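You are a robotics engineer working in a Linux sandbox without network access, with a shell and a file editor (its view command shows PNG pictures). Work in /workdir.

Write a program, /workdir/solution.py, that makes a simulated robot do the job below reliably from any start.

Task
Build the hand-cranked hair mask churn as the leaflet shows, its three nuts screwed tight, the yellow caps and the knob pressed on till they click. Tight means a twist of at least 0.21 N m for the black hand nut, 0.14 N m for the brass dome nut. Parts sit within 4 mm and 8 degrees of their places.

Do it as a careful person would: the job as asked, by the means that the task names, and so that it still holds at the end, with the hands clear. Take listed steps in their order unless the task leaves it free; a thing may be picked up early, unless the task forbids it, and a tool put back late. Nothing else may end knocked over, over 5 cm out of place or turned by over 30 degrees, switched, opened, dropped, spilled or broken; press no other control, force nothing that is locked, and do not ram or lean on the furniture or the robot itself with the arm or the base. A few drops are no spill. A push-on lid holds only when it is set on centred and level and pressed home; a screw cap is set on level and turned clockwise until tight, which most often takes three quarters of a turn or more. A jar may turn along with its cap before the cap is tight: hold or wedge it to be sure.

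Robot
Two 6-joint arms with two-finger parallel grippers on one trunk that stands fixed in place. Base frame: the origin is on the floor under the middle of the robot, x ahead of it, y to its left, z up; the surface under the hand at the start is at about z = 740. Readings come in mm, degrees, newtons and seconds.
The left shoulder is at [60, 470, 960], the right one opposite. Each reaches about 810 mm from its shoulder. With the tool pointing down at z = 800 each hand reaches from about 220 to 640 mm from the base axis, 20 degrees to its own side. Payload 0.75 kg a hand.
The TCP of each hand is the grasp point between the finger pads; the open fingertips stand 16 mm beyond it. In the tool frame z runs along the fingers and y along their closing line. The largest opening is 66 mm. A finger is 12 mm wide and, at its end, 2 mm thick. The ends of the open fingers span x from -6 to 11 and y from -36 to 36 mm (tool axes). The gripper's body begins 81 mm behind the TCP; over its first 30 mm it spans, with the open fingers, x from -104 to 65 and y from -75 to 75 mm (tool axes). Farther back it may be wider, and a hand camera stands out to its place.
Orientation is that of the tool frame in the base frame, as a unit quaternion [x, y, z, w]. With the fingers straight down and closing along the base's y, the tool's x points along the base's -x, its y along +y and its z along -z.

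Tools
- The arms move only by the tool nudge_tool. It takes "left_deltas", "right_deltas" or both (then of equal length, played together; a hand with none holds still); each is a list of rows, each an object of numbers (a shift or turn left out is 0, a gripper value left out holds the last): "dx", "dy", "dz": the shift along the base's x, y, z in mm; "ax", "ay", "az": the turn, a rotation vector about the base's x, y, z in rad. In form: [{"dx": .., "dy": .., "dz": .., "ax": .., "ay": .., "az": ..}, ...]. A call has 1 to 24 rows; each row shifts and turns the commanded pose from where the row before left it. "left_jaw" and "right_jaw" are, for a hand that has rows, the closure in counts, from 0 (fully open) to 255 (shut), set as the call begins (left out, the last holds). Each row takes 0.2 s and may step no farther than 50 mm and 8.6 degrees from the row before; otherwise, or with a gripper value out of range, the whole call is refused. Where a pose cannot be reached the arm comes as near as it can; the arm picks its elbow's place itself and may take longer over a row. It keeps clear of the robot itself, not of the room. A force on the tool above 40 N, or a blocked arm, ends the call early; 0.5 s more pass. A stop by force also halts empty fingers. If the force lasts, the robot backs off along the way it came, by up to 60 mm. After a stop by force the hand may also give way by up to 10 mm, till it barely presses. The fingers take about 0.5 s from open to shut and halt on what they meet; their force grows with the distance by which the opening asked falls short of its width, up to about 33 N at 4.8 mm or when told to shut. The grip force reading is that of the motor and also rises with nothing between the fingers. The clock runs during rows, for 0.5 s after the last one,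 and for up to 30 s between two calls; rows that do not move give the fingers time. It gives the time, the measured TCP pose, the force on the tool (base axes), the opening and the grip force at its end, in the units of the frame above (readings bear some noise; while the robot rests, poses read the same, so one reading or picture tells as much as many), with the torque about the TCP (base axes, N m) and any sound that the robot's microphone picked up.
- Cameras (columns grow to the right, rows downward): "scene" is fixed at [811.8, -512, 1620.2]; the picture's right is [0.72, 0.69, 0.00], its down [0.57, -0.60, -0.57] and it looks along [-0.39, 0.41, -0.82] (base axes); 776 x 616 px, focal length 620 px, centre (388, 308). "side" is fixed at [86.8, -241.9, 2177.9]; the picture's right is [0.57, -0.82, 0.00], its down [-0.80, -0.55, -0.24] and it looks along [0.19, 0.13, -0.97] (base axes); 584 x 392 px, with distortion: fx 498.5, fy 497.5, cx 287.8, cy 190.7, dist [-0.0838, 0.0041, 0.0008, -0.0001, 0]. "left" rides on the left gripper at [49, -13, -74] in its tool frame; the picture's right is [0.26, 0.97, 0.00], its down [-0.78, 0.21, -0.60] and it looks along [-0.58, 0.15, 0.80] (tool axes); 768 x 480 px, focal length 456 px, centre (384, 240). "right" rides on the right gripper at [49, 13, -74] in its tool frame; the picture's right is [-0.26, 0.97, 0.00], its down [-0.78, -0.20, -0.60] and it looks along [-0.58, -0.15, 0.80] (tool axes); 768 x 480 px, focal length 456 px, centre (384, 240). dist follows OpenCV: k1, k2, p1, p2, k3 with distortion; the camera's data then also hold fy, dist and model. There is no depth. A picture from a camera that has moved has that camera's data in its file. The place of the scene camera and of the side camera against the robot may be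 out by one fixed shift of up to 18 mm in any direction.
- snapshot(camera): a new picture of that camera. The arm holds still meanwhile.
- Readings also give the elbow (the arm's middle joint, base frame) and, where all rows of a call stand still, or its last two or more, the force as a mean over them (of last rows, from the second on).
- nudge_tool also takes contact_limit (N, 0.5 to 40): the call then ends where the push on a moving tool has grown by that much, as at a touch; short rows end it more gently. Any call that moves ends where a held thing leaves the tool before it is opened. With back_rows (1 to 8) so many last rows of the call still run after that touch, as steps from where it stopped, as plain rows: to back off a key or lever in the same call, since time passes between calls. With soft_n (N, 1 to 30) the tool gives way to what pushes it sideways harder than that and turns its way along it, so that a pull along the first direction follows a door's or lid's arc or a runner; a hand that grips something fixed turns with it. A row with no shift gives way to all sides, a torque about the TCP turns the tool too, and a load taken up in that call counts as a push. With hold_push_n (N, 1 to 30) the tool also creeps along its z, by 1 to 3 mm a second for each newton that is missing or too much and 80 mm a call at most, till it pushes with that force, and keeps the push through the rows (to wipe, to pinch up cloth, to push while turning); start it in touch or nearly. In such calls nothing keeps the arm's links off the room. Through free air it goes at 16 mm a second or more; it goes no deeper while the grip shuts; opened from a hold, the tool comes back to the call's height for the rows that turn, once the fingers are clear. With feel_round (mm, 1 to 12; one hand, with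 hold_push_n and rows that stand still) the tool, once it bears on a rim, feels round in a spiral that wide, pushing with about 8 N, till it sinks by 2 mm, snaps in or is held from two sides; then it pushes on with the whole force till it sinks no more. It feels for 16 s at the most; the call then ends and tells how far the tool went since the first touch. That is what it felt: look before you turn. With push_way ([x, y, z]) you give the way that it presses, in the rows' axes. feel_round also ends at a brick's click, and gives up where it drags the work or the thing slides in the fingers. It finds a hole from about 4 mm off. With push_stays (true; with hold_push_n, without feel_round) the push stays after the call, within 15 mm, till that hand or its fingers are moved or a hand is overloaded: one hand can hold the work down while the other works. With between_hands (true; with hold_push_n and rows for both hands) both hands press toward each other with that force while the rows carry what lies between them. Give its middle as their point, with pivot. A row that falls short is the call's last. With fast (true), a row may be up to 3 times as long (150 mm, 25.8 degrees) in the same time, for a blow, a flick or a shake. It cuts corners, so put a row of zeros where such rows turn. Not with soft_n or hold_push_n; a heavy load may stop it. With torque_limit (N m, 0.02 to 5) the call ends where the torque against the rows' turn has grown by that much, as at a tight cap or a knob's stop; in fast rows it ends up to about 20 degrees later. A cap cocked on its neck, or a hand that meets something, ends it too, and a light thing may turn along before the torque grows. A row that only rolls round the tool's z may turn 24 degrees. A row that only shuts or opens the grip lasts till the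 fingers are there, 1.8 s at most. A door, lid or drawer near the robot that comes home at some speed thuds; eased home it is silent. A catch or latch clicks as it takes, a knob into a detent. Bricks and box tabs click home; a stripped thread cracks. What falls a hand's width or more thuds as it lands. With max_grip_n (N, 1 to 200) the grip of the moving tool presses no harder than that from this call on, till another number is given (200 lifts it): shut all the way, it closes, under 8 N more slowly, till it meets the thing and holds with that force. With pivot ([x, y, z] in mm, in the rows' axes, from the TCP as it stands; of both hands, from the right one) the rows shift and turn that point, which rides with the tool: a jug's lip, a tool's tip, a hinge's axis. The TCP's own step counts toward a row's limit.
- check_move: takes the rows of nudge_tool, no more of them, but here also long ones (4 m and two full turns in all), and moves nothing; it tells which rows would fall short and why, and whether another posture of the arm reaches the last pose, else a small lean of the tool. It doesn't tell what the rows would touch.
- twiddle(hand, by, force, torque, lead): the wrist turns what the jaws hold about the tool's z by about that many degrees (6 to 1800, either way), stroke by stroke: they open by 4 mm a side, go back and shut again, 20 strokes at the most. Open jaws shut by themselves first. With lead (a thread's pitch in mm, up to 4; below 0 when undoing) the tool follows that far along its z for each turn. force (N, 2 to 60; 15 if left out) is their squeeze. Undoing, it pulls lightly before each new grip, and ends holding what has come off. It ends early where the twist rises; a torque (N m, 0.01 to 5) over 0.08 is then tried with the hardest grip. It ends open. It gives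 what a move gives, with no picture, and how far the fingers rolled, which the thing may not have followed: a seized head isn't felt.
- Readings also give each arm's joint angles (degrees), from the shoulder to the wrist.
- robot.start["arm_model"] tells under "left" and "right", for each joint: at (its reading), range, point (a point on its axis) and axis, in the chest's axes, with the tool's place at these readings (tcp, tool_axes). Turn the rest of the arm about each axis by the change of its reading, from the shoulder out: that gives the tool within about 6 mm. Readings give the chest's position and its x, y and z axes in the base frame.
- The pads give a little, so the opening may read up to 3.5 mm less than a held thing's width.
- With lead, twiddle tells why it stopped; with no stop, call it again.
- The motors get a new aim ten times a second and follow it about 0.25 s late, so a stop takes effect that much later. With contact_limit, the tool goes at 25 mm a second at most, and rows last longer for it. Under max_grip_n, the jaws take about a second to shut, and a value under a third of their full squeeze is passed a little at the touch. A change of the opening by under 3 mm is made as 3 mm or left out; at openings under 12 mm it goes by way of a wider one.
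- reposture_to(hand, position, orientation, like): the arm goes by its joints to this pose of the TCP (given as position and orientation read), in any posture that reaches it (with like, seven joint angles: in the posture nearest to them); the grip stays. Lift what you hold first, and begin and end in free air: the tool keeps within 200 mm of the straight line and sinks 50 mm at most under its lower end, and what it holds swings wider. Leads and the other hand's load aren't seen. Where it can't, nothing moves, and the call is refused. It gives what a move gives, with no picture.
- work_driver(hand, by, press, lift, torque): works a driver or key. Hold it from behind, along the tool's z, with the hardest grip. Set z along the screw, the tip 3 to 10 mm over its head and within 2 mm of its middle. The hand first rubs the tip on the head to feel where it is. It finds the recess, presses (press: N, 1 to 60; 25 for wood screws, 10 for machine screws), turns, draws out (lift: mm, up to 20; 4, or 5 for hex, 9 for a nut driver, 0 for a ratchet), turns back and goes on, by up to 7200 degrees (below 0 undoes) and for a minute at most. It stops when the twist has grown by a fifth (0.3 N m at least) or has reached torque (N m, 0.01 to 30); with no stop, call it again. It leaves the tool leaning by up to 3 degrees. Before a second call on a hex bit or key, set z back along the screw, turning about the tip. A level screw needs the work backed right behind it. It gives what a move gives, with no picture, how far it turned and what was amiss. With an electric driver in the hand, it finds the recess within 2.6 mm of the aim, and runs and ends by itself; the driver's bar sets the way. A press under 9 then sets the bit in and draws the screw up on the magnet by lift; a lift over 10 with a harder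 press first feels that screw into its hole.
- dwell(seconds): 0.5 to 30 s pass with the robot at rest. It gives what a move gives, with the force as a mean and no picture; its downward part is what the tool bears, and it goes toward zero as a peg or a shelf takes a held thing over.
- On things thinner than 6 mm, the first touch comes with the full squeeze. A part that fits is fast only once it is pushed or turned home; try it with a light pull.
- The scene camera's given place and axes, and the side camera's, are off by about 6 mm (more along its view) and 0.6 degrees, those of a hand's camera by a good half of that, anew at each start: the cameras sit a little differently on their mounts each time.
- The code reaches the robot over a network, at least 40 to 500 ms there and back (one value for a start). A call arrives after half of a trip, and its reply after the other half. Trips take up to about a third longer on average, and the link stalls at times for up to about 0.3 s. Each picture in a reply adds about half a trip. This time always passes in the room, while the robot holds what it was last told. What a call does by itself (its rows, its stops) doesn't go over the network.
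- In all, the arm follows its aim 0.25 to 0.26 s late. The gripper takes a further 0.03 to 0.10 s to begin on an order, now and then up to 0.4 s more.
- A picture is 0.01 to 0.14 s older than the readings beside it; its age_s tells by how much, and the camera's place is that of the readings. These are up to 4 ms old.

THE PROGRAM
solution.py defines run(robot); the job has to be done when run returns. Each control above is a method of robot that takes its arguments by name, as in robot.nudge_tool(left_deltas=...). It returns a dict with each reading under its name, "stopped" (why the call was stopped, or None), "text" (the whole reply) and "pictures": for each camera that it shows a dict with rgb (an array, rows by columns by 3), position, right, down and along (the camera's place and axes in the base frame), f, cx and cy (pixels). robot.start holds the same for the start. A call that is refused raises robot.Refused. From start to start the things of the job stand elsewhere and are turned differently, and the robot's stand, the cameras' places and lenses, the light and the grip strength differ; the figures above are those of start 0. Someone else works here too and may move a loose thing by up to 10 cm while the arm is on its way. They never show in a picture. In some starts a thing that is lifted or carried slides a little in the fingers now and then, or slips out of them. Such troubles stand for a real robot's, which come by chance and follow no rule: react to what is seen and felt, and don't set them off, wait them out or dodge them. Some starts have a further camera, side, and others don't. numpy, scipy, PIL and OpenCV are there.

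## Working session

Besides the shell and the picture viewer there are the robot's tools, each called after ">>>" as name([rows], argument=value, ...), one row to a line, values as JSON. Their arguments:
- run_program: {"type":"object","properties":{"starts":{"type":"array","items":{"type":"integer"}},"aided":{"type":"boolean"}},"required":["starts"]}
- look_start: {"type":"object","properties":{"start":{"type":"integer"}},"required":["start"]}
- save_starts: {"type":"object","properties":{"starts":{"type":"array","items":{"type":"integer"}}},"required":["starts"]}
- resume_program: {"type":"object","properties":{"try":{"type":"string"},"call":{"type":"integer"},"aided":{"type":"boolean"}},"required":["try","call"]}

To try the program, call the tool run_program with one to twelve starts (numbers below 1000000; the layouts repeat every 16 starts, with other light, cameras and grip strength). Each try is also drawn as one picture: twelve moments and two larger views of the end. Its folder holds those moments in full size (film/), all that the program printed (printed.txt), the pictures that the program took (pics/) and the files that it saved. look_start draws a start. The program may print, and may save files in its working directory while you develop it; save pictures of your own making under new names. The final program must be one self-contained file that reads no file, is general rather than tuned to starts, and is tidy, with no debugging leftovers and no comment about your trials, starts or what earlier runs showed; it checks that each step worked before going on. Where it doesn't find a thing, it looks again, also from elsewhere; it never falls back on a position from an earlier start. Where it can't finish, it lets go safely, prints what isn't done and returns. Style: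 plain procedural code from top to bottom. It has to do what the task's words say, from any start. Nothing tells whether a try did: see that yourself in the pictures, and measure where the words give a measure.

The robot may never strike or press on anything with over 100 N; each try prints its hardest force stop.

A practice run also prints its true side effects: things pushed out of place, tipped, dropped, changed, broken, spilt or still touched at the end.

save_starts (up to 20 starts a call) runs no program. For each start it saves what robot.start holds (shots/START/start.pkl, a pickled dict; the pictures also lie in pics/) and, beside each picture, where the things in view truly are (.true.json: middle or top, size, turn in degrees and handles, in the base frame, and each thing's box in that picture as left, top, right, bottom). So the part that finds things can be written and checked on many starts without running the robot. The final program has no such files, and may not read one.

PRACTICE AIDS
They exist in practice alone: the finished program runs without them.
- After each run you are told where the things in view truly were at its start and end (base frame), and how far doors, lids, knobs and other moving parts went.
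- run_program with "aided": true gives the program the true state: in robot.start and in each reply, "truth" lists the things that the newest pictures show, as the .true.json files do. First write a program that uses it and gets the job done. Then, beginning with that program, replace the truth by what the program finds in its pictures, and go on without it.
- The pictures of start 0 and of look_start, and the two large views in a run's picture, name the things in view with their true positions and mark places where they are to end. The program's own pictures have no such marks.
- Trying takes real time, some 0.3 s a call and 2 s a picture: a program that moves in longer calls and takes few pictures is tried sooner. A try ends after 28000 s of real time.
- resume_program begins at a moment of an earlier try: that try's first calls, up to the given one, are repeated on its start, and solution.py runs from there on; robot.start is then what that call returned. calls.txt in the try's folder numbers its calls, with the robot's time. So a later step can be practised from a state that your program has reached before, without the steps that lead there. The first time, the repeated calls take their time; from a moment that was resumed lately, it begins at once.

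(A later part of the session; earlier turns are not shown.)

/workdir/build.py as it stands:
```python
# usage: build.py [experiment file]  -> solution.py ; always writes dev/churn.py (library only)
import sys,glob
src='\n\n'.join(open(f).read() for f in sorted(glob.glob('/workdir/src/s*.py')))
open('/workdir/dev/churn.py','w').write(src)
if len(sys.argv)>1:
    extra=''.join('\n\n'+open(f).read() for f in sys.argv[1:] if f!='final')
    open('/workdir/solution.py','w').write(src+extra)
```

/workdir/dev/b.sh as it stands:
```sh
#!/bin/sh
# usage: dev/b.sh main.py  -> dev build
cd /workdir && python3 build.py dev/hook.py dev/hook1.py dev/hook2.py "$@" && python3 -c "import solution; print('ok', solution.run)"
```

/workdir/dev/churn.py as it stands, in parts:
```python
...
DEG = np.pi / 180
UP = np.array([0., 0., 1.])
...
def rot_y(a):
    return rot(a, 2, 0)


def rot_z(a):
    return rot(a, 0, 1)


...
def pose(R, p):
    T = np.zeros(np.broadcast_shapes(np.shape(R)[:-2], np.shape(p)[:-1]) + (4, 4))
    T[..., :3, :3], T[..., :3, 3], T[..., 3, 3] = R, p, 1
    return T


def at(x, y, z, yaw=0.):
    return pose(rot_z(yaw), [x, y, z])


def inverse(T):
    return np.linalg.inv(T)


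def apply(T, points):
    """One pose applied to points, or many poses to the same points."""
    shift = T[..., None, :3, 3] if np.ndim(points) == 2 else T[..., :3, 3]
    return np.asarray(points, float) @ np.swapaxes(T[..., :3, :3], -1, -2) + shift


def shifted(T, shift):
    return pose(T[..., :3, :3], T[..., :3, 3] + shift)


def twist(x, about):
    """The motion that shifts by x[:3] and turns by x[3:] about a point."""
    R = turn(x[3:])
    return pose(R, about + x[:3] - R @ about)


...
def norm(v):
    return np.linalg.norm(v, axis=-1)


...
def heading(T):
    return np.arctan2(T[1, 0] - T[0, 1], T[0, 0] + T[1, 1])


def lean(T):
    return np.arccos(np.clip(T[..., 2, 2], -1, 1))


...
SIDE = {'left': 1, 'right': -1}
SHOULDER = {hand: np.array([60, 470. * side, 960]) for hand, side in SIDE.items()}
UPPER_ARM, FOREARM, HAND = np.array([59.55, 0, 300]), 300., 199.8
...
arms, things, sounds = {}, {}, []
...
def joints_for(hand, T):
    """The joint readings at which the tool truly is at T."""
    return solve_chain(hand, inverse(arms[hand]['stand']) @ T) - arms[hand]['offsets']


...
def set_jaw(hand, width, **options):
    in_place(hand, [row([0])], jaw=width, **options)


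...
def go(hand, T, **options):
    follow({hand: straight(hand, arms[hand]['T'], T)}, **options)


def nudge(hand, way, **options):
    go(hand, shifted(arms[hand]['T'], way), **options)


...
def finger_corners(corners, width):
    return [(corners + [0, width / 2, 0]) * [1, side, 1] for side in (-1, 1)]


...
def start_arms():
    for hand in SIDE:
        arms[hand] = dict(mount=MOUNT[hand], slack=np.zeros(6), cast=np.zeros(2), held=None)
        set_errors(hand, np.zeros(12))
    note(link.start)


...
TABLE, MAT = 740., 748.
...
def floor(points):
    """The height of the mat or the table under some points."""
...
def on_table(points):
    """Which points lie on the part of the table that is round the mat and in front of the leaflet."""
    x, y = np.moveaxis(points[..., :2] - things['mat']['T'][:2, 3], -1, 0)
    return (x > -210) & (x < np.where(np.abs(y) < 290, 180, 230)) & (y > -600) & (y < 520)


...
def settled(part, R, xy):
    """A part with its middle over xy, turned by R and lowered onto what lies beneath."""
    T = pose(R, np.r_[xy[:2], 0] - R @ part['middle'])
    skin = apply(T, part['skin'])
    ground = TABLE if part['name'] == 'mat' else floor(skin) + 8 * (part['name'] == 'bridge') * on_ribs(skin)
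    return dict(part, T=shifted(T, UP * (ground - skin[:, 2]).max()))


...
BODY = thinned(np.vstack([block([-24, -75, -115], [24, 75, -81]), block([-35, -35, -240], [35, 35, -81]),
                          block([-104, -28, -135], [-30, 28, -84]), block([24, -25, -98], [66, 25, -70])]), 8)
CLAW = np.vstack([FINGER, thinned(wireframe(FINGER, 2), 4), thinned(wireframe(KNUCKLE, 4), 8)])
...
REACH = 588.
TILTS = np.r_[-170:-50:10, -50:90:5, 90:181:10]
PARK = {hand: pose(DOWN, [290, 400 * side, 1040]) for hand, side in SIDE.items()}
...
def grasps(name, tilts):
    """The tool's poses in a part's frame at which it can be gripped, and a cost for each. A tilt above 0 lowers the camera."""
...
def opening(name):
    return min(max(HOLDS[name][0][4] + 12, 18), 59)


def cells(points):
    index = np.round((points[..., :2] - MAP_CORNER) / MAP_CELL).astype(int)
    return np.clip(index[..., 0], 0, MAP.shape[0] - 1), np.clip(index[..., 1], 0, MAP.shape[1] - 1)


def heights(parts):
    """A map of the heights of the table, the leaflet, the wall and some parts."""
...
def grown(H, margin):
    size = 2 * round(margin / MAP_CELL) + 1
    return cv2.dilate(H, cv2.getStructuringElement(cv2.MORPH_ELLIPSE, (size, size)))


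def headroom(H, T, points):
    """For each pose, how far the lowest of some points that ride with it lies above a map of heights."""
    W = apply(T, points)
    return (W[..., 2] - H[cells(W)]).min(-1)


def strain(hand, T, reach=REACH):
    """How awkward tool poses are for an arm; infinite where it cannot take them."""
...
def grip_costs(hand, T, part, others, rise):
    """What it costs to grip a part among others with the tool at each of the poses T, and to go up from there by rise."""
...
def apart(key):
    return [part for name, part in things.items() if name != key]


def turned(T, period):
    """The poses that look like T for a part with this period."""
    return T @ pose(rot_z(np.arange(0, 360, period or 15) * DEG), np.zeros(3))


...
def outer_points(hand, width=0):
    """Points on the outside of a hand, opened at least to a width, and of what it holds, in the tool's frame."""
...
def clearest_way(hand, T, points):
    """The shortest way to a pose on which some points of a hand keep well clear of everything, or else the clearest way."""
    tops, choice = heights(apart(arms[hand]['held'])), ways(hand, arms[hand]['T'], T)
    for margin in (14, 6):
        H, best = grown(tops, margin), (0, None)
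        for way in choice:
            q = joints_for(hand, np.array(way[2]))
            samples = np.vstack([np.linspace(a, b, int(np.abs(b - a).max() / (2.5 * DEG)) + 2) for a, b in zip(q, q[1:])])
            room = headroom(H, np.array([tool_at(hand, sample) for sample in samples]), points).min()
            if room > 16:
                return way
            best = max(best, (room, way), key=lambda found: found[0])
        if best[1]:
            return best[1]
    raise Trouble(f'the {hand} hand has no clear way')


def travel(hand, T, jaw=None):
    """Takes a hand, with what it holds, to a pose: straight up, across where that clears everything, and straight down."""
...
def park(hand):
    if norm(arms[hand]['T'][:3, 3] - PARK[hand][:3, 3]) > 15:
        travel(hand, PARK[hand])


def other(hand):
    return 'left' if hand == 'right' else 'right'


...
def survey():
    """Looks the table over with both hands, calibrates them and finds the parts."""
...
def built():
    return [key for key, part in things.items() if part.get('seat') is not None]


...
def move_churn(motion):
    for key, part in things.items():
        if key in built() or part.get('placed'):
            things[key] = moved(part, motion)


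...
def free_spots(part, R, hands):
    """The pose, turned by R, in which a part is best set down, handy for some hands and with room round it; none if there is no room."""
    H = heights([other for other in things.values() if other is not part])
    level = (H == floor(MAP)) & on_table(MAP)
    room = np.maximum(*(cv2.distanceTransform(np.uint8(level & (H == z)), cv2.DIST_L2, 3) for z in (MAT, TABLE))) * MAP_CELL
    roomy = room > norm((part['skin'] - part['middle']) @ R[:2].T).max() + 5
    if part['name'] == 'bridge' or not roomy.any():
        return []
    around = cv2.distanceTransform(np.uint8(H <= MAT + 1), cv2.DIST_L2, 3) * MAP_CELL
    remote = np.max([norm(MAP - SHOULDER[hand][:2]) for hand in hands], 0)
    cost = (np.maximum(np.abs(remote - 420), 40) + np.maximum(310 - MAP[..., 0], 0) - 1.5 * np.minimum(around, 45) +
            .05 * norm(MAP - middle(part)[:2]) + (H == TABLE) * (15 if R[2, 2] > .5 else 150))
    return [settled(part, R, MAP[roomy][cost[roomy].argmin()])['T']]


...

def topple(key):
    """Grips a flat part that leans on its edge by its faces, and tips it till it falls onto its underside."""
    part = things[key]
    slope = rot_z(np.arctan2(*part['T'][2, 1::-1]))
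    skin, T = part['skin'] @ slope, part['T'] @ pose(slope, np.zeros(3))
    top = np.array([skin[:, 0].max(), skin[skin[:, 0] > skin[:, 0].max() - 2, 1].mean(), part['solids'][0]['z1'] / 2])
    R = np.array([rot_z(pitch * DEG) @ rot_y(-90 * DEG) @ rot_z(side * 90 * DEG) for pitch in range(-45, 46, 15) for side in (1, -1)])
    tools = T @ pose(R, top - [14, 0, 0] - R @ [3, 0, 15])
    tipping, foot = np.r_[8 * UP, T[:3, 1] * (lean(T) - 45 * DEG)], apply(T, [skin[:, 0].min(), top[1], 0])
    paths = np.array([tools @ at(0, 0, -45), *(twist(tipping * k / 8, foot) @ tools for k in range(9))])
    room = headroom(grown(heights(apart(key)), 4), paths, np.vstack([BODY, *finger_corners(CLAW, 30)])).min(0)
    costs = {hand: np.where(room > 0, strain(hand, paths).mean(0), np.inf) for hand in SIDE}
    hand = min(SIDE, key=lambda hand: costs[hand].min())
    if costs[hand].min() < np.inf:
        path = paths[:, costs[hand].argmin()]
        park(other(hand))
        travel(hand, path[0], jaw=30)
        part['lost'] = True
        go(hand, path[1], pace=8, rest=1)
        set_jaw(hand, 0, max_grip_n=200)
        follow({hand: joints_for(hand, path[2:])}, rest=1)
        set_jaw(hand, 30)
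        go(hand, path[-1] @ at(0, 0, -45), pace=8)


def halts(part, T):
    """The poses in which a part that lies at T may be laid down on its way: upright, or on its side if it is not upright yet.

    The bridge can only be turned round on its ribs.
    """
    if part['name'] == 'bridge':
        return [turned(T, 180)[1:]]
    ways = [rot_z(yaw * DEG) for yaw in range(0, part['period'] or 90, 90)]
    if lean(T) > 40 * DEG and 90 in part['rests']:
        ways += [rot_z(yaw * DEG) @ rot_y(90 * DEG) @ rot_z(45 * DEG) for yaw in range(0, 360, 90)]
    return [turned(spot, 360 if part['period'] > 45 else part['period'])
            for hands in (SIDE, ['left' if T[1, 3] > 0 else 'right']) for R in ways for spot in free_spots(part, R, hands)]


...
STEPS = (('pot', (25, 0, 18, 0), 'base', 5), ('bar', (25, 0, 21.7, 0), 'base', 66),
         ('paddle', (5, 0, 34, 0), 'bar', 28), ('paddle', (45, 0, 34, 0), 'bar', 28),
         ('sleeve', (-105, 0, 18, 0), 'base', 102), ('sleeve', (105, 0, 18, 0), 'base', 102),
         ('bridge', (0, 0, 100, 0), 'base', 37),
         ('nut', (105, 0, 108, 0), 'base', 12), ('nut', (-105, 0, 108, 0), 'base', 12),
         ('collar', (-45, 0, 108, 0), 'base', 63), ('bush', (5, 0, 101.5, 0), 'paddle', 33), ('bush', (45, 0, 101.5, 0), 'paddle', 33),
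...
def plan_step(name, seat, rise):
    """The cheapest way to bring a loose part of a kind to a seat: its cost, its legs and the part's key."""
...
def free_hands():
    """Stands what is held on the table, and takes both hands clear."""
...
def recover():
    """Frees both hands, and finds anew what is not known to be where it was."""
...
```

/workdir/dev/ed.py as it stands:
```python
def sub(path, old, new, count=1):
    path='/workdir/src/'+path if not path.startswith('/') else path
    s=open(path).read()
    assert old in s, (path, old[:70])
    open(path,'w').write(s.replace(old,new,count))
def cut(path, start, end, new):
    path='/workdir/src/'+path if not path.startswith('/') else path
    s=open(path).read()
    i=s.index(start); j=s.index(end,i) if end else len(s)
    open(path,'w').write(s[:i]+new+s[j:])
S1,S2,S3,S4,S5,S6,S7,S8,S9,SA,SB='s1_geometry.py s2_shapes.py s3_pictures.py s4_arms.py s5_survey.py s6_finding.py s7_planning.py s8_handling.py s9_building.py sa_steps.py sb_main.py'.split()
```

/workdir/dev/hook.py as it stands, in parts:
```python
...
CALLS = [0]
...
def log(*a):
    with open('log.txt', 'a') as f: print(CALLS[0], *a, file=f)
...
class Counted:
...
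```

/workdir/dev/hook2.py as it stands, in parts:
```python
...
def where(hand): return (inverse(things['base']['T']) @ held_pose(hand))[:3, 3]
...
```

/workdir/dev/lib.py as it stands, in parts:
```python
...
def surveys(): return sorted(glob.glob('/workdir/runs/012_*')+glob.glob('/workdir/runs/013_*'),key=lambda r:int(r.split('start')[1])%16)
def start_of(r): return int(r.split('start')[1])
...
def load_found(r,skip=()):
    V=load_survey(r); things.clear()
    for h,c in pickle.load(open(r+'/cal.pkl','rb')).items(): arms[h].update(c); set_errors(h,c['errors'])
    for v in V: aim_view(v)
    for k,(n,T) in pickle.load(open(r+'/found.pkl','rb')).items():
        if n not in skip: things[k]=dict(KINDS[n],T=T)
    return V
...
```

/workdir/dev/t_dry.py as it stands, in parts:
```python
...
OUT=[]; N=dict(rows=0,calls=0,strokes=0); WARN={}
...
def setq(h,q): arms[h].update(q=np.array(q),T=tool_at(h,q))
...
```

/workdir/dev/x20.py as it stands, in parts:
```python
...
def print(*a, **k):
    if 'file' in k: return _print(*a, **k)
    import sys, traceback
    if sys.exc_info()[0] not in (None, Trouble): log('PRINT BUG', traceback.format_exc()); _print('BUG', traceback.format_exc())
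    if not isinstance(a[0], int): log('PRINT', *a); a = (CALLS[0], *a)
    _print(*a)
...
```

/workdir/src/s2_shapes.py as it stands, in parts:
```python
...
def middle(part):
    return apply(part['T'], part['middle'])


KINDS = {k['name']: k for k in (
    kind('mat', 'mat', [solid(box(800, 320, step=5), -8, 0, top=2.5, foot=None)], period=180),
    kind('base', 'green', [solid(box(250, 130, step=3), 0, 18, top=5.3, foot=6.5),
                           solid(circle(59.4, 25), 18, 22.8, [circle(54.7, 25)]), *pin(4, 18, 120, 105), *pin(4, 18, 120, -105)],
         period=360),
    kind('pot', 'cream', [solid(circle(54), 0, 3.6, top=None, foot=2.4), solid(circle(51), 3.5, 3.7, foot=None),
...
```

View /tmp/a.png

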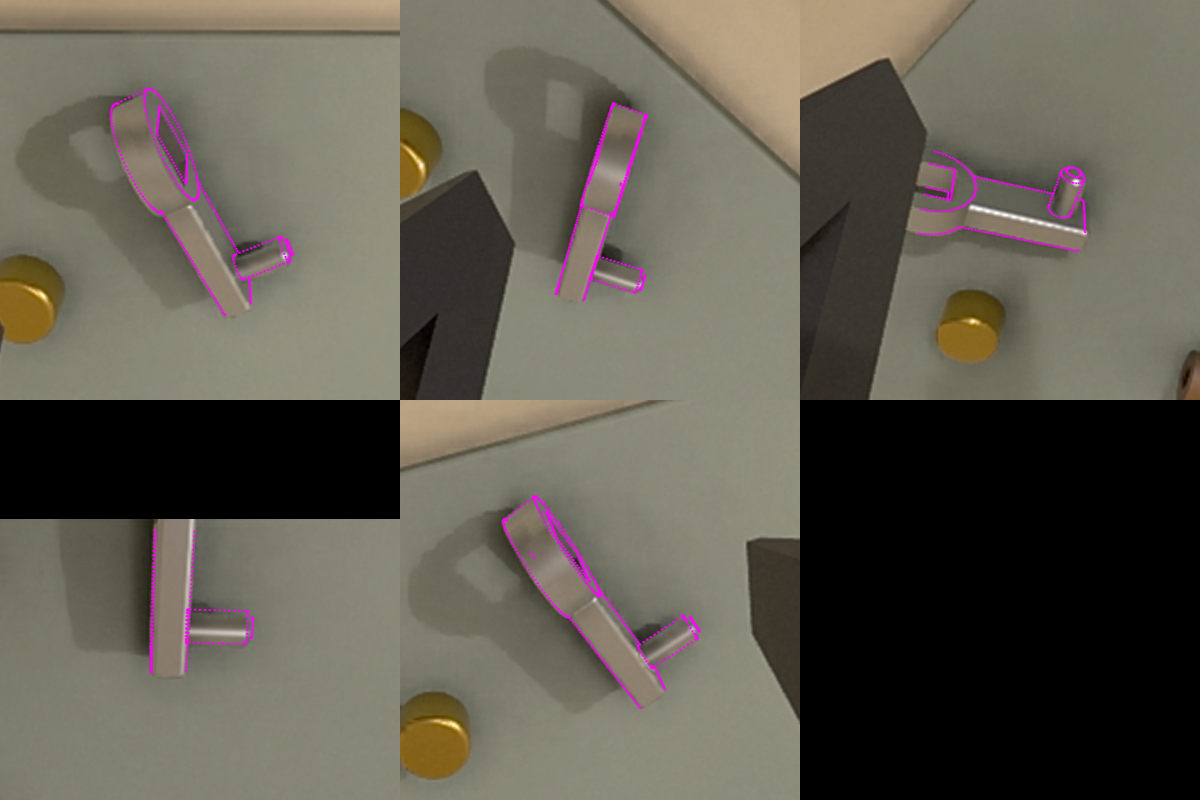

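```bash
cd /workdir/dev; export OMP_NUM_THREADS=1; cat > t_fall.py <<'E'
import sys; ARGS=sys.argv[1:]; sys.argv[1:]=[]
exec(open('t_dry.py').read())
rng=np.random.default_rng(int(ARGS[0]))
for name in ARGS[1:]:
  name=name.replace('_',' ')
  for tilt in KINDS[name]['falls']+(0,)*(name=='bridge'):
    res=[]
    for n in range(5):
        load_found(surveys()[rng.integers(16)]); things['base']['seat']=np.eye(4); OUT.clear(); WARN.clear()
        for h in SIDE: arms[h].update(force=np.zeros(3),held=None,width=66); setq(h,joints_for(h,PARK[h]))
        move_churn(at(455,things['base']['T'][1,3],MAT,heading(things['base']['T']))@inverse(things['base']['T']))
        for s in STEPS:
            if s[0]==name: break
            k=next(k for k,p in things.items() if p['name']==s[0] and k not in built()); seat=at(*s[1][:3],s[1][3]*DEG); things[k].update(seat=seat,T=things['base']['T']@seat)
        p=things[name]
        for _ in range(500):
            R=rot_z(rng.uniform(0,6.3))@rot_y(tilt*DEG)@rot_z(rng.choice(p['spins'])*DEG*(tilt>0)); t=rng.uniform(0,1); xy=t*middle(p)[:2]+(1-t)*things['base']['T'][:2,3]+rng.uniform(-80,80,2)
            q=settled(p,R,xy); W=apply(q['T'],q['skin']); H=grown(heights(apart(name)),4)
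            if on_table(W).all() and (H[cells(W)]<=MAT+1).all() and np.ptp(floor(W))==0: things[name]=q; break
        else: res.append('noroom'); continue
        c,legs,key=plan_step(name,at(*s[1][:3],s[1][3]*DEG),s[3]+25) if not (things.pop(name+' 2',None) and False) else None
        if c==np.inf and tilt:
            try: topple(name); res.append(f"topple:{things[name].get('lost')}{[(k[0],round(v)) for k,v in WARN.items()] or ''}")
            except Trouble as e: res.append(str(e))
        else: res.append(f'{c:.0f}/{len(legs)}')
        res[-1]+=f'@{xy[0]:.0f},{xy[1]:.0f}'
    print(name,tilt,*res,flush=True)
E
(timeout 500 python3 t_fall.py 1 crank big_gear bridge > /tmp/d1.txt 2>&1 &); timeout 500 python3 t_fall.py 2 bar nut collar gear; sleep 5; cat /tmp/d1.txt
```

```text
bar 90 topple:True[('claw', -15)]@474,325 topple:True[('claw', -15)]@482,152 topple:None@496,264 topple:True[('claw', -15)]@436,155 topple:None@507,269
bar 109 topple:None@559,217 topple:None@547,254 topple:None@587,230 topple:None@593,141 topple:None@357,319
nut 90 topple:None@379,-258 16/2@373,-254 topple:True[('claw', -14), ('claw', -15), ('body', -7)]@316,-172 topple:None@357,54 topple:True[('claw', -15), ('claw', -16)]@365,-138
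collar 90 topple:None@528,-176 9/1@272,-68 topple:None@439,-128 topple:None@415,-143 8/1@418,-142
gear 90 topple:None@495,-188 topple:True[('claw', -15)]@469,-267 9/2@490,-307 15/2@476,-298 topple:True[('claw', -17)]@533,-207
crank 90 topple:True[('claw', -16)]@437,-157 topple:True[('claw', -16)]@421,-186 topple:True[('claw', -15)]@351,-219 topple:True[('claw', -16)]@416,-256 topple:True[('claw', -16)]@399,-205
crank 110 topple:None@509,-247 topple:None@478,-226 topple:None@468,-259 topple:None@351,-166 topple:None@409,-144
big gear 90 4/1@585,-131 topple:True[('claw', -17)]@460,-198 topple:None@538,-164 topple:True[('claw', -15)]@578,-253 topple:True[('claw', -16)]@544,-113
big gear 127 topple:None@549,-166 topple:None@496,-211 topple:None@559,-102 topple:None@518,-222 topple:None@542,-177
```

```bash
cd /workdir/dev; export OMP_NUM_THREADS=1; cat /tmp/d1.txt | tail -3; cat > t_tmp.py <<'E'
from lib import *
load_found(surveys()[1]); things['base']['seat']=np.eye(4)
for key,tilt in (('crank',90),('crank',110),('big gear',127),('bar',109),('bar',90),('nut',90)):
    load_found(surveys()[1])
    for k in list(things):
        if k not in (key,'mat'): del things[k]
    part=things[key]=settled(things[key],rot_z(1.)@rot_y(tilt*DEG)@rot_z(things[key]['spins'][0]*DEG),np.array([420,-250.]))
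    slope = rot_z(np.arctan2(*part['T'][2, 1::-1]))
    skin, T = part['skin'] @ slope, part['T'] @ pose(slope, np.zeros(3))
    top = np.array([skin[:, 0].max(), skin[skin[:, 0] > skin[:, 0].max() - 2, 1].mean(), part['solids'][0]['z1'] / 2])
    R = np.array([rot_z(pitch * DEG) @ rot_y(-90 * DEG) @ rot_z(side * 90 * DEG) for pitch in range(-45, 46, 15) for side in (1, -1)])
    tools = T @ pose(R, top - [14, 0, 0] - R @ [3, 0, 15])
    tipping, foot = np.r_[8 * UP, T[:3, 1] * (lean(T) - 45 * DEG)], apply(T, [skin[:, 0].min(), top[1], 0])
    paths = np.array([tools @ at(0, 0, -45), *(twist(tipping * k / 8, foot) @ tools for k in range(9))])
    room = headroom(grown(heights(apart(key)), 4), paths, np.vstack([BODY, *finger_corners(CLAW, 30)]))
    print(key,tilt,top,foot); print(room[[0,1,5,9]].round()); print(strain('right',paths)[[0,1,5,9]].round())
    G,own=grasps(key,np.arange(-50,51,5)); G2,own2=grasps(key,TILTS)
    for g in (G,G2): c=grip_costs('right',part['T']@g,part,apart(key),50); print('feasible',np.isfinite(c).sum(),np.isfinite(strain('right',part['T']@g)).sum())
E
python3 t_tmp.py
```

```text
crank 110 topple:None@509,-247 topple:None@478,-226 topple:None@468,-259 topple:None@351,-166 topple:None@409,-144
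big gear 90 4/1@585,-131 topple:True[('claw', -17)]@460,-198 topple:None@538,-164 topple:True[('claw', -15)]@578,-253 topple:True[('claw', -16)]@544,-113
big gear 127 topple:None@549,-166 topple:None@496,-211 topple:None@559,-102 topple:None@518,-222 topple:None@542,-177
crank 90 [15.85  1.15  5.  ] [ 429.82 -271.76  748.  ]
[[44. 45. 55. 53. 60. 59. 62. 62. 59. 60. 53. 55. 45. 44.]
 [12. 14. 16. 14. 17. 16. 17. 17. 16. 17. 14. 16. 14. 12.]
 [ 6. 12. 15. 13. 16. 14. 15. 15. 14. 16. 13. 15. 12.  6.]
 [ 0.  8. 12. 10. 12. 11. 12. 12. 11. 12. 10. 12.  8.  0.]]
[[ 1.  2.  1.  1.  1.  1.  1.  0.  1.  0.  2.  0.  2.  0.]
 [ 1.  3.  1.  2.  1.  1.  1.  0.  1.  0.  2.  0.  2.  0.]
 [ 2. inf  3. inf inf inf  4.  2. inf  0. inf  0. inf  0.]
 [inf inf inf inf inf inf  4.  3.  3.  1.  3.  1.  3.  1.]]
feasible 0 43
feasible 0 435
crank 110 [15.85  1.15  5.  ] [ 427.78 -274.93  751.29]
[[33. 39. 48. 46. 53. 52. 54. 54. 52. 53. 46. 48. 39. 33.]
 [ 3.  9. 11. 10. 12. 11. 12. 12. 11. 12. 10. 11.  9.  3.]
 [14. 18. 20. 19. 21. 20. 21. 21. 20. 21. 19. 20. 18. 14.]
 [-5. 11. 15. 13. 16. 14. 15. 15. 14. 16. 13. 15. 11.  4.]]
[[ 1.  2.  1.  1.  1.  1.  1.  0.  1.  0.  2.  1.  3.  2.]
 [ 1.  2.  1.  1.  1.  1.  1.  0.  1.  0.  1.  0.  2.  1.]
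 [ 1.  4.  2.  3.  2.  2.  2.  1.  2.  0.  2.  0.  2.  0.]
 [inf inf inf inf inf inf  4.  3.  3.  1.  3.  1.  3.  1.]]
feasible 0 0
feasible 0 412
big gear 127 [33.5 -0.   6. ] [ 400.03 -281.24  755.27]
[[55. 57. 66. 64. 70. 68. 71. 71. 68. 70. 64. 66. 57. 49.]
 [24. 32. 35. 33. 35. 34. 35. 35. 34. 35. 33. 35. 32. 24.]
 [60. 58. 61. 59. 62. 61. 62. 62. 61. 62. 59. 61. 58. 56.]
 [ 3.  6. 30. 42. 45. 43. 44. 44. 43. 45. 42. 44. 40. 38.]]
[[ 1.  1.  1.  1.  1.  1.  2.  1.  3. inf inf inf inf inf]
 [ 1.  1.  1.  1.  1.  1.  1.  1.  1.  1.  2.  2. inf inf]
 [ 1.  3.  1.  2.  1.  1.  1.  0.  2.  0.  2.  0.  2.  0.]
 [inf inf inf inf inf inf  4.  3.  3.  1.  3.  1.  3.  1.]]
feasible 0 0
feasible 0 205
bar 109 [12.    0.73  5.5 ] [ 408.29 -269.6   751.64]
[[ 34.  32.  41.  40.  47.  45.  48.  48.  45.  47.  40.  41.  32.  27.]
 [ -3.   2.   4.   3.   5.   4.   5.   5.   4.   5.   3.   4.   2.  -3.]
 [ 12.  11.  13.  12.  14.  13.  14.  14.  13.  14.  12.  13.  11.   7.]
 [-15. -12.  10.   9.  11.   9.  10.  10.   9.  11.   9.  10.   6.  -1.]]
[[ 1.  2.  1.  1.  1.  1.  1.  0.  1.  0.  1.  0.  2.  1.]
 [ 1.  2.  1.  1.  1.  1.  1.  0.  1.  0.  1.  0.  1.  0.]
 [ 1. inf  2.  4.  3.  3.  2.  1.  2.  0.  2.  0.  2.  0.]
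 [inf inf inf inf inf inf inf inf  3.  2.  3.  1.  3.  1.]]
feasible 0 0
feasible 0 373
bar 90 [12.    0.73  5.5 ] [ 409.81 -267.22  748.  ]
[[ 23.  38.  47.  46.  52.  51.  54.  54.  51.  52.  46.  47.  38.  36.]
 [  4.   6.   8.   7.   9.   8.   9.   9.   8.   9.   7.   8.   6.   4.]
 [  7.   5.   8.   6.   9.   7.   8.   8.   7.   9.   6.   8.   5.  -1.]
 [-19. -16.   7.   5.   7.   6.   7.   7.   6.   7.   5.   7.   3.  -5.]]
[[ 1.  2.  1.  2.  1.  1.  1.  0.  1.  0.  2.  0.  2.  0.]
 [ 1.  3.  1.  2.  1.  1.  1.  0.  1.  0.  2.  0.  2.  0.]
 [ 2. inf  3. inf inf inf  4.  2. inf  1. inf  0. inf  0.]
 [inf inf inf inf inf inf inf inf  3.  2.  3.  1.  3.  1.]]
feasible 6 29
feasible 57 396
nut 90 [14.19  0.23  2.  ] [ 415.87 -256.85  748.  ]
[[ 27.  42.  51.  50.  57.  56.  59.  59.  56.  57.  50.  51.  42.  41.]
 [  9.  10.  12.  11.  13.  12.  14.  14.  12.  13.  11.  12.  10.   9.]
 [ 10.   8.  10.   9.  11.  10.  11.  11.  10.  11.   9.  10.   8.   2.]
 [-18. -15.   7.   6.   8.   6.   7.   7.   6.   8.   6.   7.   3.  -4.]]
[[ 1.  2.  1.  1.  1.  1.  1.  0.  1.  0.  2.  0.  2.  0.]
 [ 1.  2.  1.  2.  1.  1.  1.  0.  1.  0.  2.  0.  2.  0.]
 [ 2. inf  3. inf inf inf  4.  2. inf  1. inf  0. inf  0.]
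 [inf inf inf inf inf inf inf inf  3.  2.  3.  1.  3.  1.]]
feasible 9 42
feasible 81 430
```

```bash
cd /workdir/dev; export OMP_NUM_THREADS=1; python3 - <<'E'
from ed import *
cut(S8,"def topple(key):","def halts(part, T):",'''def plan_topple(key):
    """The cost, hand and grasp that best take a part that leans on its edge by its faces, and a pose from which it falls flat."""
    part, best = things[key], (np.inf, None, None, None)
    slope = rot_z(np.arctan2(*part['T'][2, 1::-1]))
    rise = part['skin'] @ slope[:, 0]
    R = slope @ rot_z(np.repeat(np.arange(-45, 46, 15), 2) * DEG) @ rot_y(-90 * DEG) @ rot_z(np.tile([90, -90], 7) * DEG)
    G = pose(R, part['skin'][rise > rise.max() - 2].mean(0) - 11 * slope[:, 0] - R @ [3, 0, 15])
    H, points = grown(heights(apart(key)), 4), np.vstack([BODY, *finger_corners(CLAW, 30)])
    for hand in SIDE:
        spots = [spot for yaw in range(0, 360, 45) for spot in free_spots(part, rot_z(yaw * DEG) @ rot_y(-45 * DEG) @ slope.T, [hand])]
        poses = np.array([part['T'], *(shifted(spot, 10 * UP) for spot in spots)])
        T = np.array([poses[:, None] @ G @ at(0, 0, -back) for back in (0, 45)])
        costs = np.where(headroom(H, T, points) > 0, strain(hand, T), np.inf).max(0)
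        for goal, total in zip(poses[1:], costs[0] + costs[1:]):
            best = min(best, (total.min(), hand, G[total.argmin()], goal), key=lambda plan: plan[0])
    return best


def topple(key):
    """Lays a part that leans on its edge flat."""
    cost, hand, grasp, goal = plan_topple(key)
    if cost < np.inf:
        T = things[key]['T'] @ grasp
        park(other(hand))
        travel(hand, T @ at(0, 0, -45), jaw=30)
        things[key]['lost'] = True
        go(hand, T, pace=8, rest=1)
        set_jaw(hand, 0, max_grip_n=200)
        arms[hand].update(held=key, grip=inverse(grasp))
        nudge(hand, UP * 40, pace=8)
        travel(hand, shifted(goal, 20 * UP) @ grasp)
        go(hand, goal @ grasp, pace=8, rest=1)
        arms[hand]['held'], things[key]['T'] = None, goal
        set_jaw(hand, 30)
        go(hand, goal @ grasp @ at(0, 0, -45), pace=8)


''')
sub(S8,"turned(spot, 360 if part['period'] > 45 else part['period'])","turned(spot, part['period'])")
sub(S8,"    if part['name'] == 'bridge' or not roomy.any():","    if not roomy.any():")
E
grep -n "free_spots" ../src/*.py; python3 ../build.py
(timeout 500 python3 t_fall.py 1 crank big_gear bridge > /tmp/d1.txt 2>&1 &); timeout 500 python3 t_fall.py 2 bar nut collar gear; sleep 25; cat /tmp/d1.txt
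```

```text
../src/s8_handling.py:282:def free_spots(part, R, hands):
../src/s8_handling.py:317:        spots = [spot for yaw in range(0, 360, 45) for spot in free_spots(part, rot_z(yaw * DEG) @ rot_y(-45 * DEG) @ slope.T, [hand])]
../src/s8_handling.py:356:            for hands in (SIDE, ['left' if T[1, 3] > 0 else 'right']) for R in ways for spot in free_spots(part, R, hands)]
../src/sa_steps.py:332:    upright = [turned(spot, 0) for spot in free_spots(part, np.eye(3), [hand])]
bar 90 12/2@474,325 topple:True[('claw', -24)]@482,152 topple:True[('claw', -24)]@496,264 topple:True[('claw', -24)]@436,155 topple:True[('claw', -23)]@507,269
bar 109 topple:None@559,217 topple:True[('claw', -23)]@547,254 topple:True[('claw', -25)]@587,230 topple:True[('claw', -25)]@593,141 topple:None@357,319
nut 90 topple:True[('claw', -23)]@379,-258 16/2@373,-254 topple:True[('claw', -23)]@316,-172 topple:True[('claw', -24)]@357,54 topple:True[('claw', -23)]@365,-138
collar 90 topple:True[('claw', -24)]@528,-176 9/1@272,-68 topple:None@439,-128 topple:True[('claw', -23)]@415,-143 8/1@418,-142
gear 90 topple:True[('claw', -25)]@495,-188 topple:True[('claw', -24)]@469,-267 9/2@490,-307 14/2@476,-298 topple:True[('claw', -26)]@533,-207
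crank 90 topple:True[('claw', -25)]@437,-157 topple:True[('claw', -25)]@421,-186 topple:True[('claw', -23)]@351,-219 topple:True[('claw', -25)]@416,-256 topple:True[('claw', -25)]@399,-205
crank 110 topple:True[('claw', -23)]@509,-247 topple:True[('claw', -23)]@478,-226 topple:True[('claw', -23)]@468,-259 topple:True[('claw', -23)]@351,-166 topple:True[('claw', -24)]@409,-144
big gear 90 4/1@585,-131 topple:True[('claw', -25)]@460,-198 topple:True[('claw', -25)]@538,-164 topple:True[('claw', -26)]@578,-253 topple:True[('claw', -26)]@544,-113
big gear 127 topple:True[('claw', -25)]@549,-166 topple:None@496,-211 topple:None@559,-102 topple:True[('claw', -27)]@518,-222 topple:True[('claw', -25)]@542,-177
```

```bash
cd /workdir/dev; export OMP_NUM_THREADS=1; pkill -f t_fall; python3 - <<'E'
from ed import *
sub(S8,"    if not roomy.any():","    if part['name'] == 'bridge' or not roomy.any():")
sub(S8,"""        spots = [spot for yaw in range(0, 360, 45) for spot in free_spots(part, rot_z(yaw * DEG) @ rot_y(-45 * DEG) @ slope.T, [hand])]
""","""        spots = [spot for yaw in range(0, 360, 45) for spot in free_spots(part, rot_z(yaw * DEG) @ tipped, [hand])]
        spots = spots or [settled(part, tipped, middle(part))['T']]
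""")
sub(S8,"""    H, points = grown(heights(apart(key)), 4), np.vstack([BODY, *finger_corners(CLAW, 30)])
""","""    tipped = part['T'][:3, :3] @ slope @ rot_y(lean(part['T']) - 45 * DEG) @ slope.T
    H, points = grown(heights(apart(key)), 4), np.vstack([BODY, *finger_corners(CLAW, 30)])
""")
E
cat > x28.py <<'E'
_print = print
def print(*a, **k):
    if 'file' in k: return _print(*a, **k)
    import sys, traceback
    if sys.exc_info()[0] not in (None, Trouble): log('PRINT BUG', traceback.format_exc())
    if not isinstance(a[0], int): log('PRINT', *a); a = (CALLS[0], *a)
    _print(*a)
def upset(key, tilt, spin, lift):
    part = things[key]; best = (np.inf,)
    G, own = grasps(part['name'], np.arange(-50, 51, 10))
    goals = np.array([shifted(spot, lift * UP) for yaw in range(0, 360, 30) for spot in free_spots(part, rot_z(yaw * DEG) @ rot_y(tilt * DEG) @ rot_z(spin * DEG), ['left' if part['T'][1, 3] > 0 else 'right'])])
    H = grown(heights(apart(key)), 4); points = np.vstack([BODY, *finger_corners(CLAW, opening(part['name']))])
    for hand in SIDE:
        c = grip_costs(hand, part['T'] @ G, part, apart(key), 50); able = np.flatnonzero(np.isfinite(c))
        for goal in goals if len(able) else ():
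            T = goal @ G[able]; t = c[able] + strain(hand, T) + strain(hand, shifted(T, 30 * UP)); ok = np.flatnonzero(np.isfinite(t))
            if len(ok):
                t[ok] += np.where(headroom(H, T[ok], points) > 2, 0, np.inf)
                best = min(best, (t.min(), hand, G[able[t.argmin()]], goal), key=lambda p: p[0])
    say('upset', key, best[0])
    if best[0] == np.inf: return
    _, hand, grasp, goal = best
    pick(key, hand, grasp); travel(hand, shifted(goal, 20 * UP) @ grasp); go(hand, goal @ grasp, pace=8, rest=1)
    arms[hand]['held'] = None; things[key].update(T=goal, lost=True); set_jaw(hand, opening(part['name']) + 8); go(hand, goal @ grasp @ at(0, 0, -45), pace=8)
def right(key):
    for n in range(3):
        recover()
        if lean(things[key]['T']) < 20 * DEG: say('UPRIGHT', key); return
        say('topple', key, plan_topple(key)[:2]); topple(key)
def run(r):
    global link
    link = Counted(r); start_arms(); survey()
    import os
    for job in (('big gear', 100, 12, 6), ('crank', 72, 90, 22), ('bar', 80, 90, 6)) if int(os.getcwd().split('start')[1]) % 2 else (('nut', 88, 22, 3), ('collar', 88, 0, 3), ('gear', 88, 18, 3), ('crank', 80, 270, 30)):
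        try: upset(*job); right(job[0])
        except Exception as e:
            import traceback; say(traceback.format_exc()); recover()
    free_hands()
E
cd ..; sh dev/b.sh dev/x28.py; cd dev; cat > t_tmp.py <<'E'
import sys; sys.argv[1:]=[]
exec(open('t_dry.py').read())
say=print
src=open('x28.py').read(); src=src[src.index('def upset'):src.index('def right')]
pick=C.pick; set_jaw=C.set_jaw; exec(src)
for idx,jobs in ((11,(('big gear', 100, 12, 6), ('crank', 72, 90, 22), ('bar', 80, 90, 6))),(14,(('nut', 88, 22, 3), ('collar', 88, 0, 3), ('gear', 88, 18, 3), ('crank', 80, 270, 30)))):
    load_found(surveys()[idx]); things['base']['seat']=np.eye(4); print(start_of(surveys()[idx])%16)
    for h in SIDE: arms[h].update(force=np.zeros(3),held=None,width=66); setq(h,joints_for(h,PARK[h]))
    for j in jobs:
        T=things[j[0]]['T']; upset(*j); free_hands(); things[j[0]]['T']=T
E
python3 t_tmp.py
```

```text
ok <function run at 0x7f5297c1c360>
10
upset big gear inf
upset crank 1.8329559733198484
upset bar 2.7953297107585846
14
upset nut inf
upset collar 5.23982129605754
upset gear 5.676606013387763
Traceback (most recent call last):
  File "/workdir/dev/t_tmp.py", line 10, in <module>
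    T=things[j[0]]['T']; upset(*j); free_hands(); things[j[0]]['T']=T
                                    ~~~~~~~~~~^^
  File "/workdir/dev/churn.py", line 2127, in free_hands
    park(hand)
    ~~~~^^^^^^
  File "/workdir/dev/churn.py", line 1237, in park
    travel(hand, PARK[hand])
    ~~~~~~^^^^^^^^^^^^^^^^^^
  File "/workdir/dev/churn.py", line 1227, in travel
    up, down, poses = clearest_way(hand, T, outer_points(hand, jaw or 0))
                      ~~~~~~~~~~~~^^^^^^^^^^^^^^^^^^^^^^^^^^^^^^^^^^^^^^^
  File "<string>", line 76, in g
  File "/workdir/dev/churn.py", line 1221, in clearest_way
    raise Trouble(f'the {hand} hand has no clear way')
churn.Trouble: the right hand has no clear way
```

```bash
cd /workdir/dev; export OMP_NUM_THREADS=1; cat > t_tmp2.py <<'E'
try: exec(open('t_tmp.py').read())
except Trouble:
    a=arms['right']; print(a['q']/DEG, a['T'].round(2))
    for up in range(7): T=shifted(a['T'],UP*25*up); print(joints_for('right',T)/DEG, strain('right',T,REACH+9), norm(apply(T,[0,0,-HAND])-SHOULDER['right']))
    print(headroom(grown(heights(apart(None)),6),a['T'],outer_points('right',0)))
E
python3 t_tmp2.py
```

```text
10
upset big gear inf
upset crank 1.8329559733198484
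upset bar 2.7953297107585846
14
upset nut inf
upset collar 5.23982129605754
upset gear 5.676606013387763
[ -21.82   54.26   81.32   61.96   89.66 -137.59] [[  -0.     -1.      0.    514.  ]
 [  -0.37    0.      0.93 -458.73]
 [  -0.93    0.     -0.37  797.61]
 [   0.      0.      0.      1.  ]]
[ -21.82   54.26   81.32   61.96   89.66 -137.59] 2.3481517140064936 494.0125164275854
[ -21.83   50.79   82.56   61.91   90.77 -135.65] 2.303017515685613 490.2003274814914
[ -21.84   47.49   83.37   61.9    92.01 -133.5 ] 2.2547523226597956 487.6416263392692
[ -21.85   44.37   83.78   61.93   93.37 -131.14] 2.2042146435826164 486.3561970558754
[ -21.86   41.45   83.77   62.04   94.83 -128.6 ] 2.152222450190944 486.35413547177694
[ -21.87   38.73   83.35   62.23   96.38 -125.87] 2.0995477598919385 487.63545786411555
[ -21.88   36.24   82.52   62.5    98.01 -122.97] 2.046913220688376 490.1901003102691
-1160.8156758984314
```

```bash
cd /workdir/dev; export OMP_NUM_THREADS=1; python3 - <<'E'
from ed import *
sub(S7,"for margin in (14, 6):","for margin in (14, 6, 0):")
sub('/workdir/dev/x28.py',"np.arange(-50, 51, 10)","np.arange(-70, 71, 5)")
sub('/workdir/dev/x28.py',"headroom(H, T[ok], points) > 2","np.minimum(headroom(H, T[ok], points), headroom(grown(H, 8), T[ok] @ at(0, 0, -45), points)) > 2")
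sub('/workdir/dev/x28.py',"('big gear', 100, 12, 6)","('big gear', 102, 12, 15)")
sub('/workdir/dev/x28.py',"('nut', 88, 22, 3)","('nut', 85, 22, 8)")
sub('t_tmp.py'.join(['/workdir/dev/','']),"('big gear', 100, 12, 6)","('big gear', 102, 12, 15)")
sub('/workdir/dev/t_tmp.py',"('nut', 88, 22, 3)","('nut', 85, 22, 8)")
sub('/workdir/dev/t_tmp.py',"(11,(","(10,(")
sub('/workdir/dev/t_tmp.py',"(14,(","(11,(")
E
cd ..; sh dev/b.sh dev/x28.py; cd dev; python3 t_tmp.py
```

```text
ok <function run at 0x7f1c8a6ac360>
9
upset big gear inf
upset crank 2.5997059568054035
upset bar 2.5553181157224385
10
upset nut inf
upset collar inf
upset gear 2.926417213074812
upset crank 2.3308589663051897
```

```bash
cd /workdir/dev; export OMP_NUM_THREADS=1; cat > t_tmp2.py <<'E'
import sys; sys.argv[1:]=[]
exec(open('t_dry.py').read())
say=print
src=open('x28.py').read(); src=src[src.index('def upset'):src.index("    if best[0] == np.inf")]; exec(src)
for idx in (1,3,6,10,12,13,15):
    load_found(surveys()[idx]); things['base']['seat']=np.eye(4); print(start_of(surveys()[idx])%16)
    for j in (('big gear', 102, 12, 15),('big gear', 98, 12, 35)): upset(*j)
E
python3 t_tmp2.py
```

```text
1
upset big gear 4.168329801533685
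upset big gear 3.067528321608856
3
upset big gear inf
upset big gear inf
5
upset big gear inf
upset big gear inf
9
upset big gear inf
upset big gear 4.751638062710803
11
upset big gear 3.002379190813968
upset big gear 2.4547102000901018
13
upset big gear 2.8794956981330517
upset big gear 2.5867577098303514
15
upset big gear 3.0708675455353824
upset big gear 2.7957935586162144
```

>>> run_program(starts=[11,10], aided=true)

```text
start 11: the program crashed; ended at 1032 s after 434 calls; force stops 0; side effects: none; picture: runs/042_start11/film.png
truly, at the start (base frame, mm): churn base middle [493.0, 10.0, 808.0], turned -90.0 degrees; enamel pot middle [550.0, 232.0, 783.0], turned -90.0 degrees; pivot bar middle [326.0, 444.0, 765.0], turned -74.0 degrees; wire paddle middle [428.0, 210.0, 800.0], turned -90.0 degrees; black sleeve middle [408.0, 360.0, 789.0], turned -90.0 degrees; brass bush middle [320.0, 170.0, 755.0], turned -87.0 degrees; small gear middle [614.0, -303.0, 754.0], turned 8.0 degrees; wire paddle middle [358.0, 284.0, 800.0], turned -64.0 degrees; black sleeve middle [343.0, 360.0, 789.0], turned -90.0 degrees; brass bush middle [457.0, 429.0, 748.0], turned 22.0 degrees; small gear middle [559.0, -424.0, 746.0], turned 131.0 degrees; green bridge middle [348.0, -16.0, 791.0], turned -70.0 degrees; steel collar middle [492.0, -221.0, 752.0], turned -139.0 degrees; big gear middle [601.0, -228.0, 770.0], turned -7.0 degrees; crank arm middle [442.0, -212.0, 761.0], turned -93.0 degrees; yellow shaft cap middle [564.0, -355.0, 755.0], turned 82.0 degrees
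truly, at the end (base frame, mm): churn base middle [493.0, 10.0, 808.0], turned -90.0 degrees; enamel pot middle [550.0, 232.0, 783.0], turned -90.0 degrees; pivot bar middle [476.0, 351.0, 760.0], turned -2.0 degrees; wire paddle middle [428.0, 210.0, 800.0], turned -90.0 degrees; black sleeve middle [408.0, 360.0, 789.0], turned -90.0 degrees; brass bush middle [320.0, 170.0, 755.0], turned -87.0 degrees; small gear middle [614.0, -303.0, 754.0], turned 8.0 degrees; wire paddle middle [358.0, 284.0, 800.0], turned -64.0 degrees; black sleeve middle [343.0, 360.0, 789.0], turned -90.0 degrees; brass bush middle [457.0, 429.0, 748.0], turned 22.0 degrees; small gear middle [559.0, -424.0, 746.0], turned 131.0 degrees; green bridge middle [348.0, -16.0, 791.0], turned -70.0 degrees; steel collar middle [492.0, -221.0, 752.0], turned -139.0 degrees; big gear middle [466.0, -256.0, 767.0], turned -34.0 degrees; crank arm middle [441.0, -205.0, 761.0], turned -126.0 degrees; yellow shaft cap middle [564.0, -355.0, 755.0], turned 82.0 degrees
s)) for hand, (rows, _) in plans.items()}, **options)
  File "solution.py", line 506, in send
    raise Trouble(f'the {key} has slipped out of the {hand} hand')
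<run_path>.Trouble: the crank has slipped out of the left hand

216 found crank 0.65 [ 440.3 -203.2  761.3] tilt 0 was [437.  285.2 801.4]
216 upset bar 6.887929671767248
335 Traceback (most recent call last):
  File "solution.py", line 2340, in run
    try: upset(*job); right(job[0])
                      ~~~~~^^^^^^^^
  File "solution.py", line 2332, in right
    recover()
    ~~~~~~~^^
  File "solution.py", line 2136, in recover
    search(key, middle(things[key]))
    ~~~~~~^^^^^^^^^^^^^^^^^^^^^^^^^^
  File "solution.py", line 2260, in g
    s = before(*a, **k); r = f(*a, **k); after(s, r, *a, **k); return r
                             ~^^^^^^^^^
  File "solution.py", line 1374, in search
    raise Trouble(f'the {key} is nowhere to be seen')
<run_path>.Trouble: the bar is nowhere to be seen

Traceback (most recent call last):
  File "solution.py", line 2340, in run
    try: upset(*job); right(job[0])
                      ~~~~~^^^^^^^^
  File "solution.py", line 2332, in right
    recover()
    ~~~~~~~^^
  File "solution.py", line 2136, in recover
    search(key, middle(things[key]))
    ~~~~~~^^^^^^^^^^^^^^^^^^^^^^^^^^
  File "solution.py", line 2260, in g
    s = before(*a, **k); r = f(*a, **k); after(s, r, *a, **k); return r
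                             ~^^^^^^^^^
  File "solution.py", line 1374, in search
    raise Trouble(f'the {key} is nowhere to be seen')
<run_path>.Trouble: the bar is nowhere to be seen

During handling of the above exception, another exception occurred:

Traceback (most recent call last):
  File "solution.py", line 2342, in run
    import traceback; say(traceback.format_exc()); recover()
                                                   ~~~~~~~^^
  File "solution.py", line 2136, in recover
    search(key, middle(things[key]))
    ~~~~~~^^^^^^^^^^^^^^^^^^^^^^^^^^
  File "solution.py", line 2260, in g
    s = before(*a, **k); r = f(*a, **k); after(s, r, *a, **k); return r
                             ~^^^^^^^^^
  File "solution.py", line 1374, in search
    raise Trouble(f'the {key} is nowhere to be seen')
<run_path>.Trouble: the bar is nowhere to be seen

start 10: the program ran to its end; ended at 217 s after 88 calls; force stops 0; side effects: none; picture: runs/042_start10/film.png
truly, at the start (base frame, mm): churn base middle [493.0, 10.0, 808.0], turned -90.0 degrees; enamel pot middle [550.0, 232.0, 783.0], turned -90.0 degrees; pivot bar middle [496.0, 365.0, 768.0], turned 64.0 degrees; wire paddle middle [396.0, 211.0, 800.0], turned 152.0 degrees; black sleeve middle [408.0, 360.0, 789.0], turned -90.0 degrees; brass bush middle [314.0, 264.0, 755.0], turned -104.0 degrees; small gear middle [597.0, -291.0, 754.0], turned -15.0 degrees; wire paddle middle [428.0, 285.0, 800.0], turned -90.0 degrees; black sleeve middle [343.0, 360.0, 789.0], turned -90.0 degrees; brass bush middle [369.0, 419.0, 748.0], turned 151.0 degrees; small gear middle [465.0, -325.0, 754.0], turned 106.0 degrees; green bridge middle [353.0, 10.0, 791.0], turned -90.0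 degrees; steel collar middle [292.0, -112.0, 749.0], turned 71.0 degrees; big gear middle [581.0, -201.0, 770.0], turned -48.0 degrees; crank arm middle [420.0, -242.0, 761.0], turned 82.0 degrees; yellow shaft cap middle [482.0, -257.0, 755.0], turned -168.0 degrees
truly, at the end (base frame, mm): churn base middle [493.0, 10.0, 808.0], turned -90.0 degrees; enamel pot middle [550.0, 232.0, 783.0], turned -90.0 degrees; pivot bar middle [496.0, 365.0, 768.0], turned 64.0 degrees; wire paddle middle [396.0, 211.0, 800.0], turned 152.0 degrees; black sleeve middle [408.0, 360.0, 789.0], turned -90.0 degrees; brass bush middle [314.0, 264.0, 755.0], turned -104.0 degrees; small gear middle [597.0, -291.0, 754.0], turned -15.0 degrees; wire paddle middle [428.0, 285.0, 800.0], turned -90.0 degrees; black sleeve middle [343.0, 360.0, 789.0], turned -90.0 degrees; brass bush middle [369.0, 419.0, 748.0], turned 151.0 degrees; small gear middle [523.0, -328.0, 754.0], turned 106.0 degrees; green bridge middle [353.0, 10.0, 791.0], turned -90.0 degrees; steel collar middle [292.0, -112.0, 749.0], turned 71.0 degrees; big gear middle [581.0, -201.0, 770.0], turned -48.0 degrees; crank arm middle [439.0, -252.0, 761.0], turned 72.0 degrees; yellow shaft cap middle [482.0, -257.0, 755.0], turned -168.0 degrees
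46 upset nut inf
46 UPRIGHT nut
46 upset collar inf
46 topple collar (inf, None)
46 topple collar (inf, None)
46 topple collar (inf, None)
46 upset gear 2.852947387719362
49 Traceback (most recent call last):
  File "solution.py", line 2340, in run
    try: upset(*job); right(job[0])
         ~~~~~^^^^^^
  File "solution.py", line 2328, in upset
    pick(key, hand, grasp); travel(hand, shifted(goal, 20 * UP) @ grasp); go(hand, goal @ grasp, pace=8, rest=1)
    ~~~~^^^^^^^^^^^^^^^^^^
  File "solution.py", line 1519, in pick
    raise Trouble(f'the {key} is not where it was')
<run_path>.Trouble: the gear is not where it was

62 found gear 0.81 [ 523.9 -328.   754.6] tilt 0 was [ 467.  -325.5  753.7]
62 upset crank 2.245490230288805
88 found crank 0.66 [ 440.1 -253.   761.2] tilt 0 was [ 422.  -244.   795.9]
88 UPRIGHT crank
```

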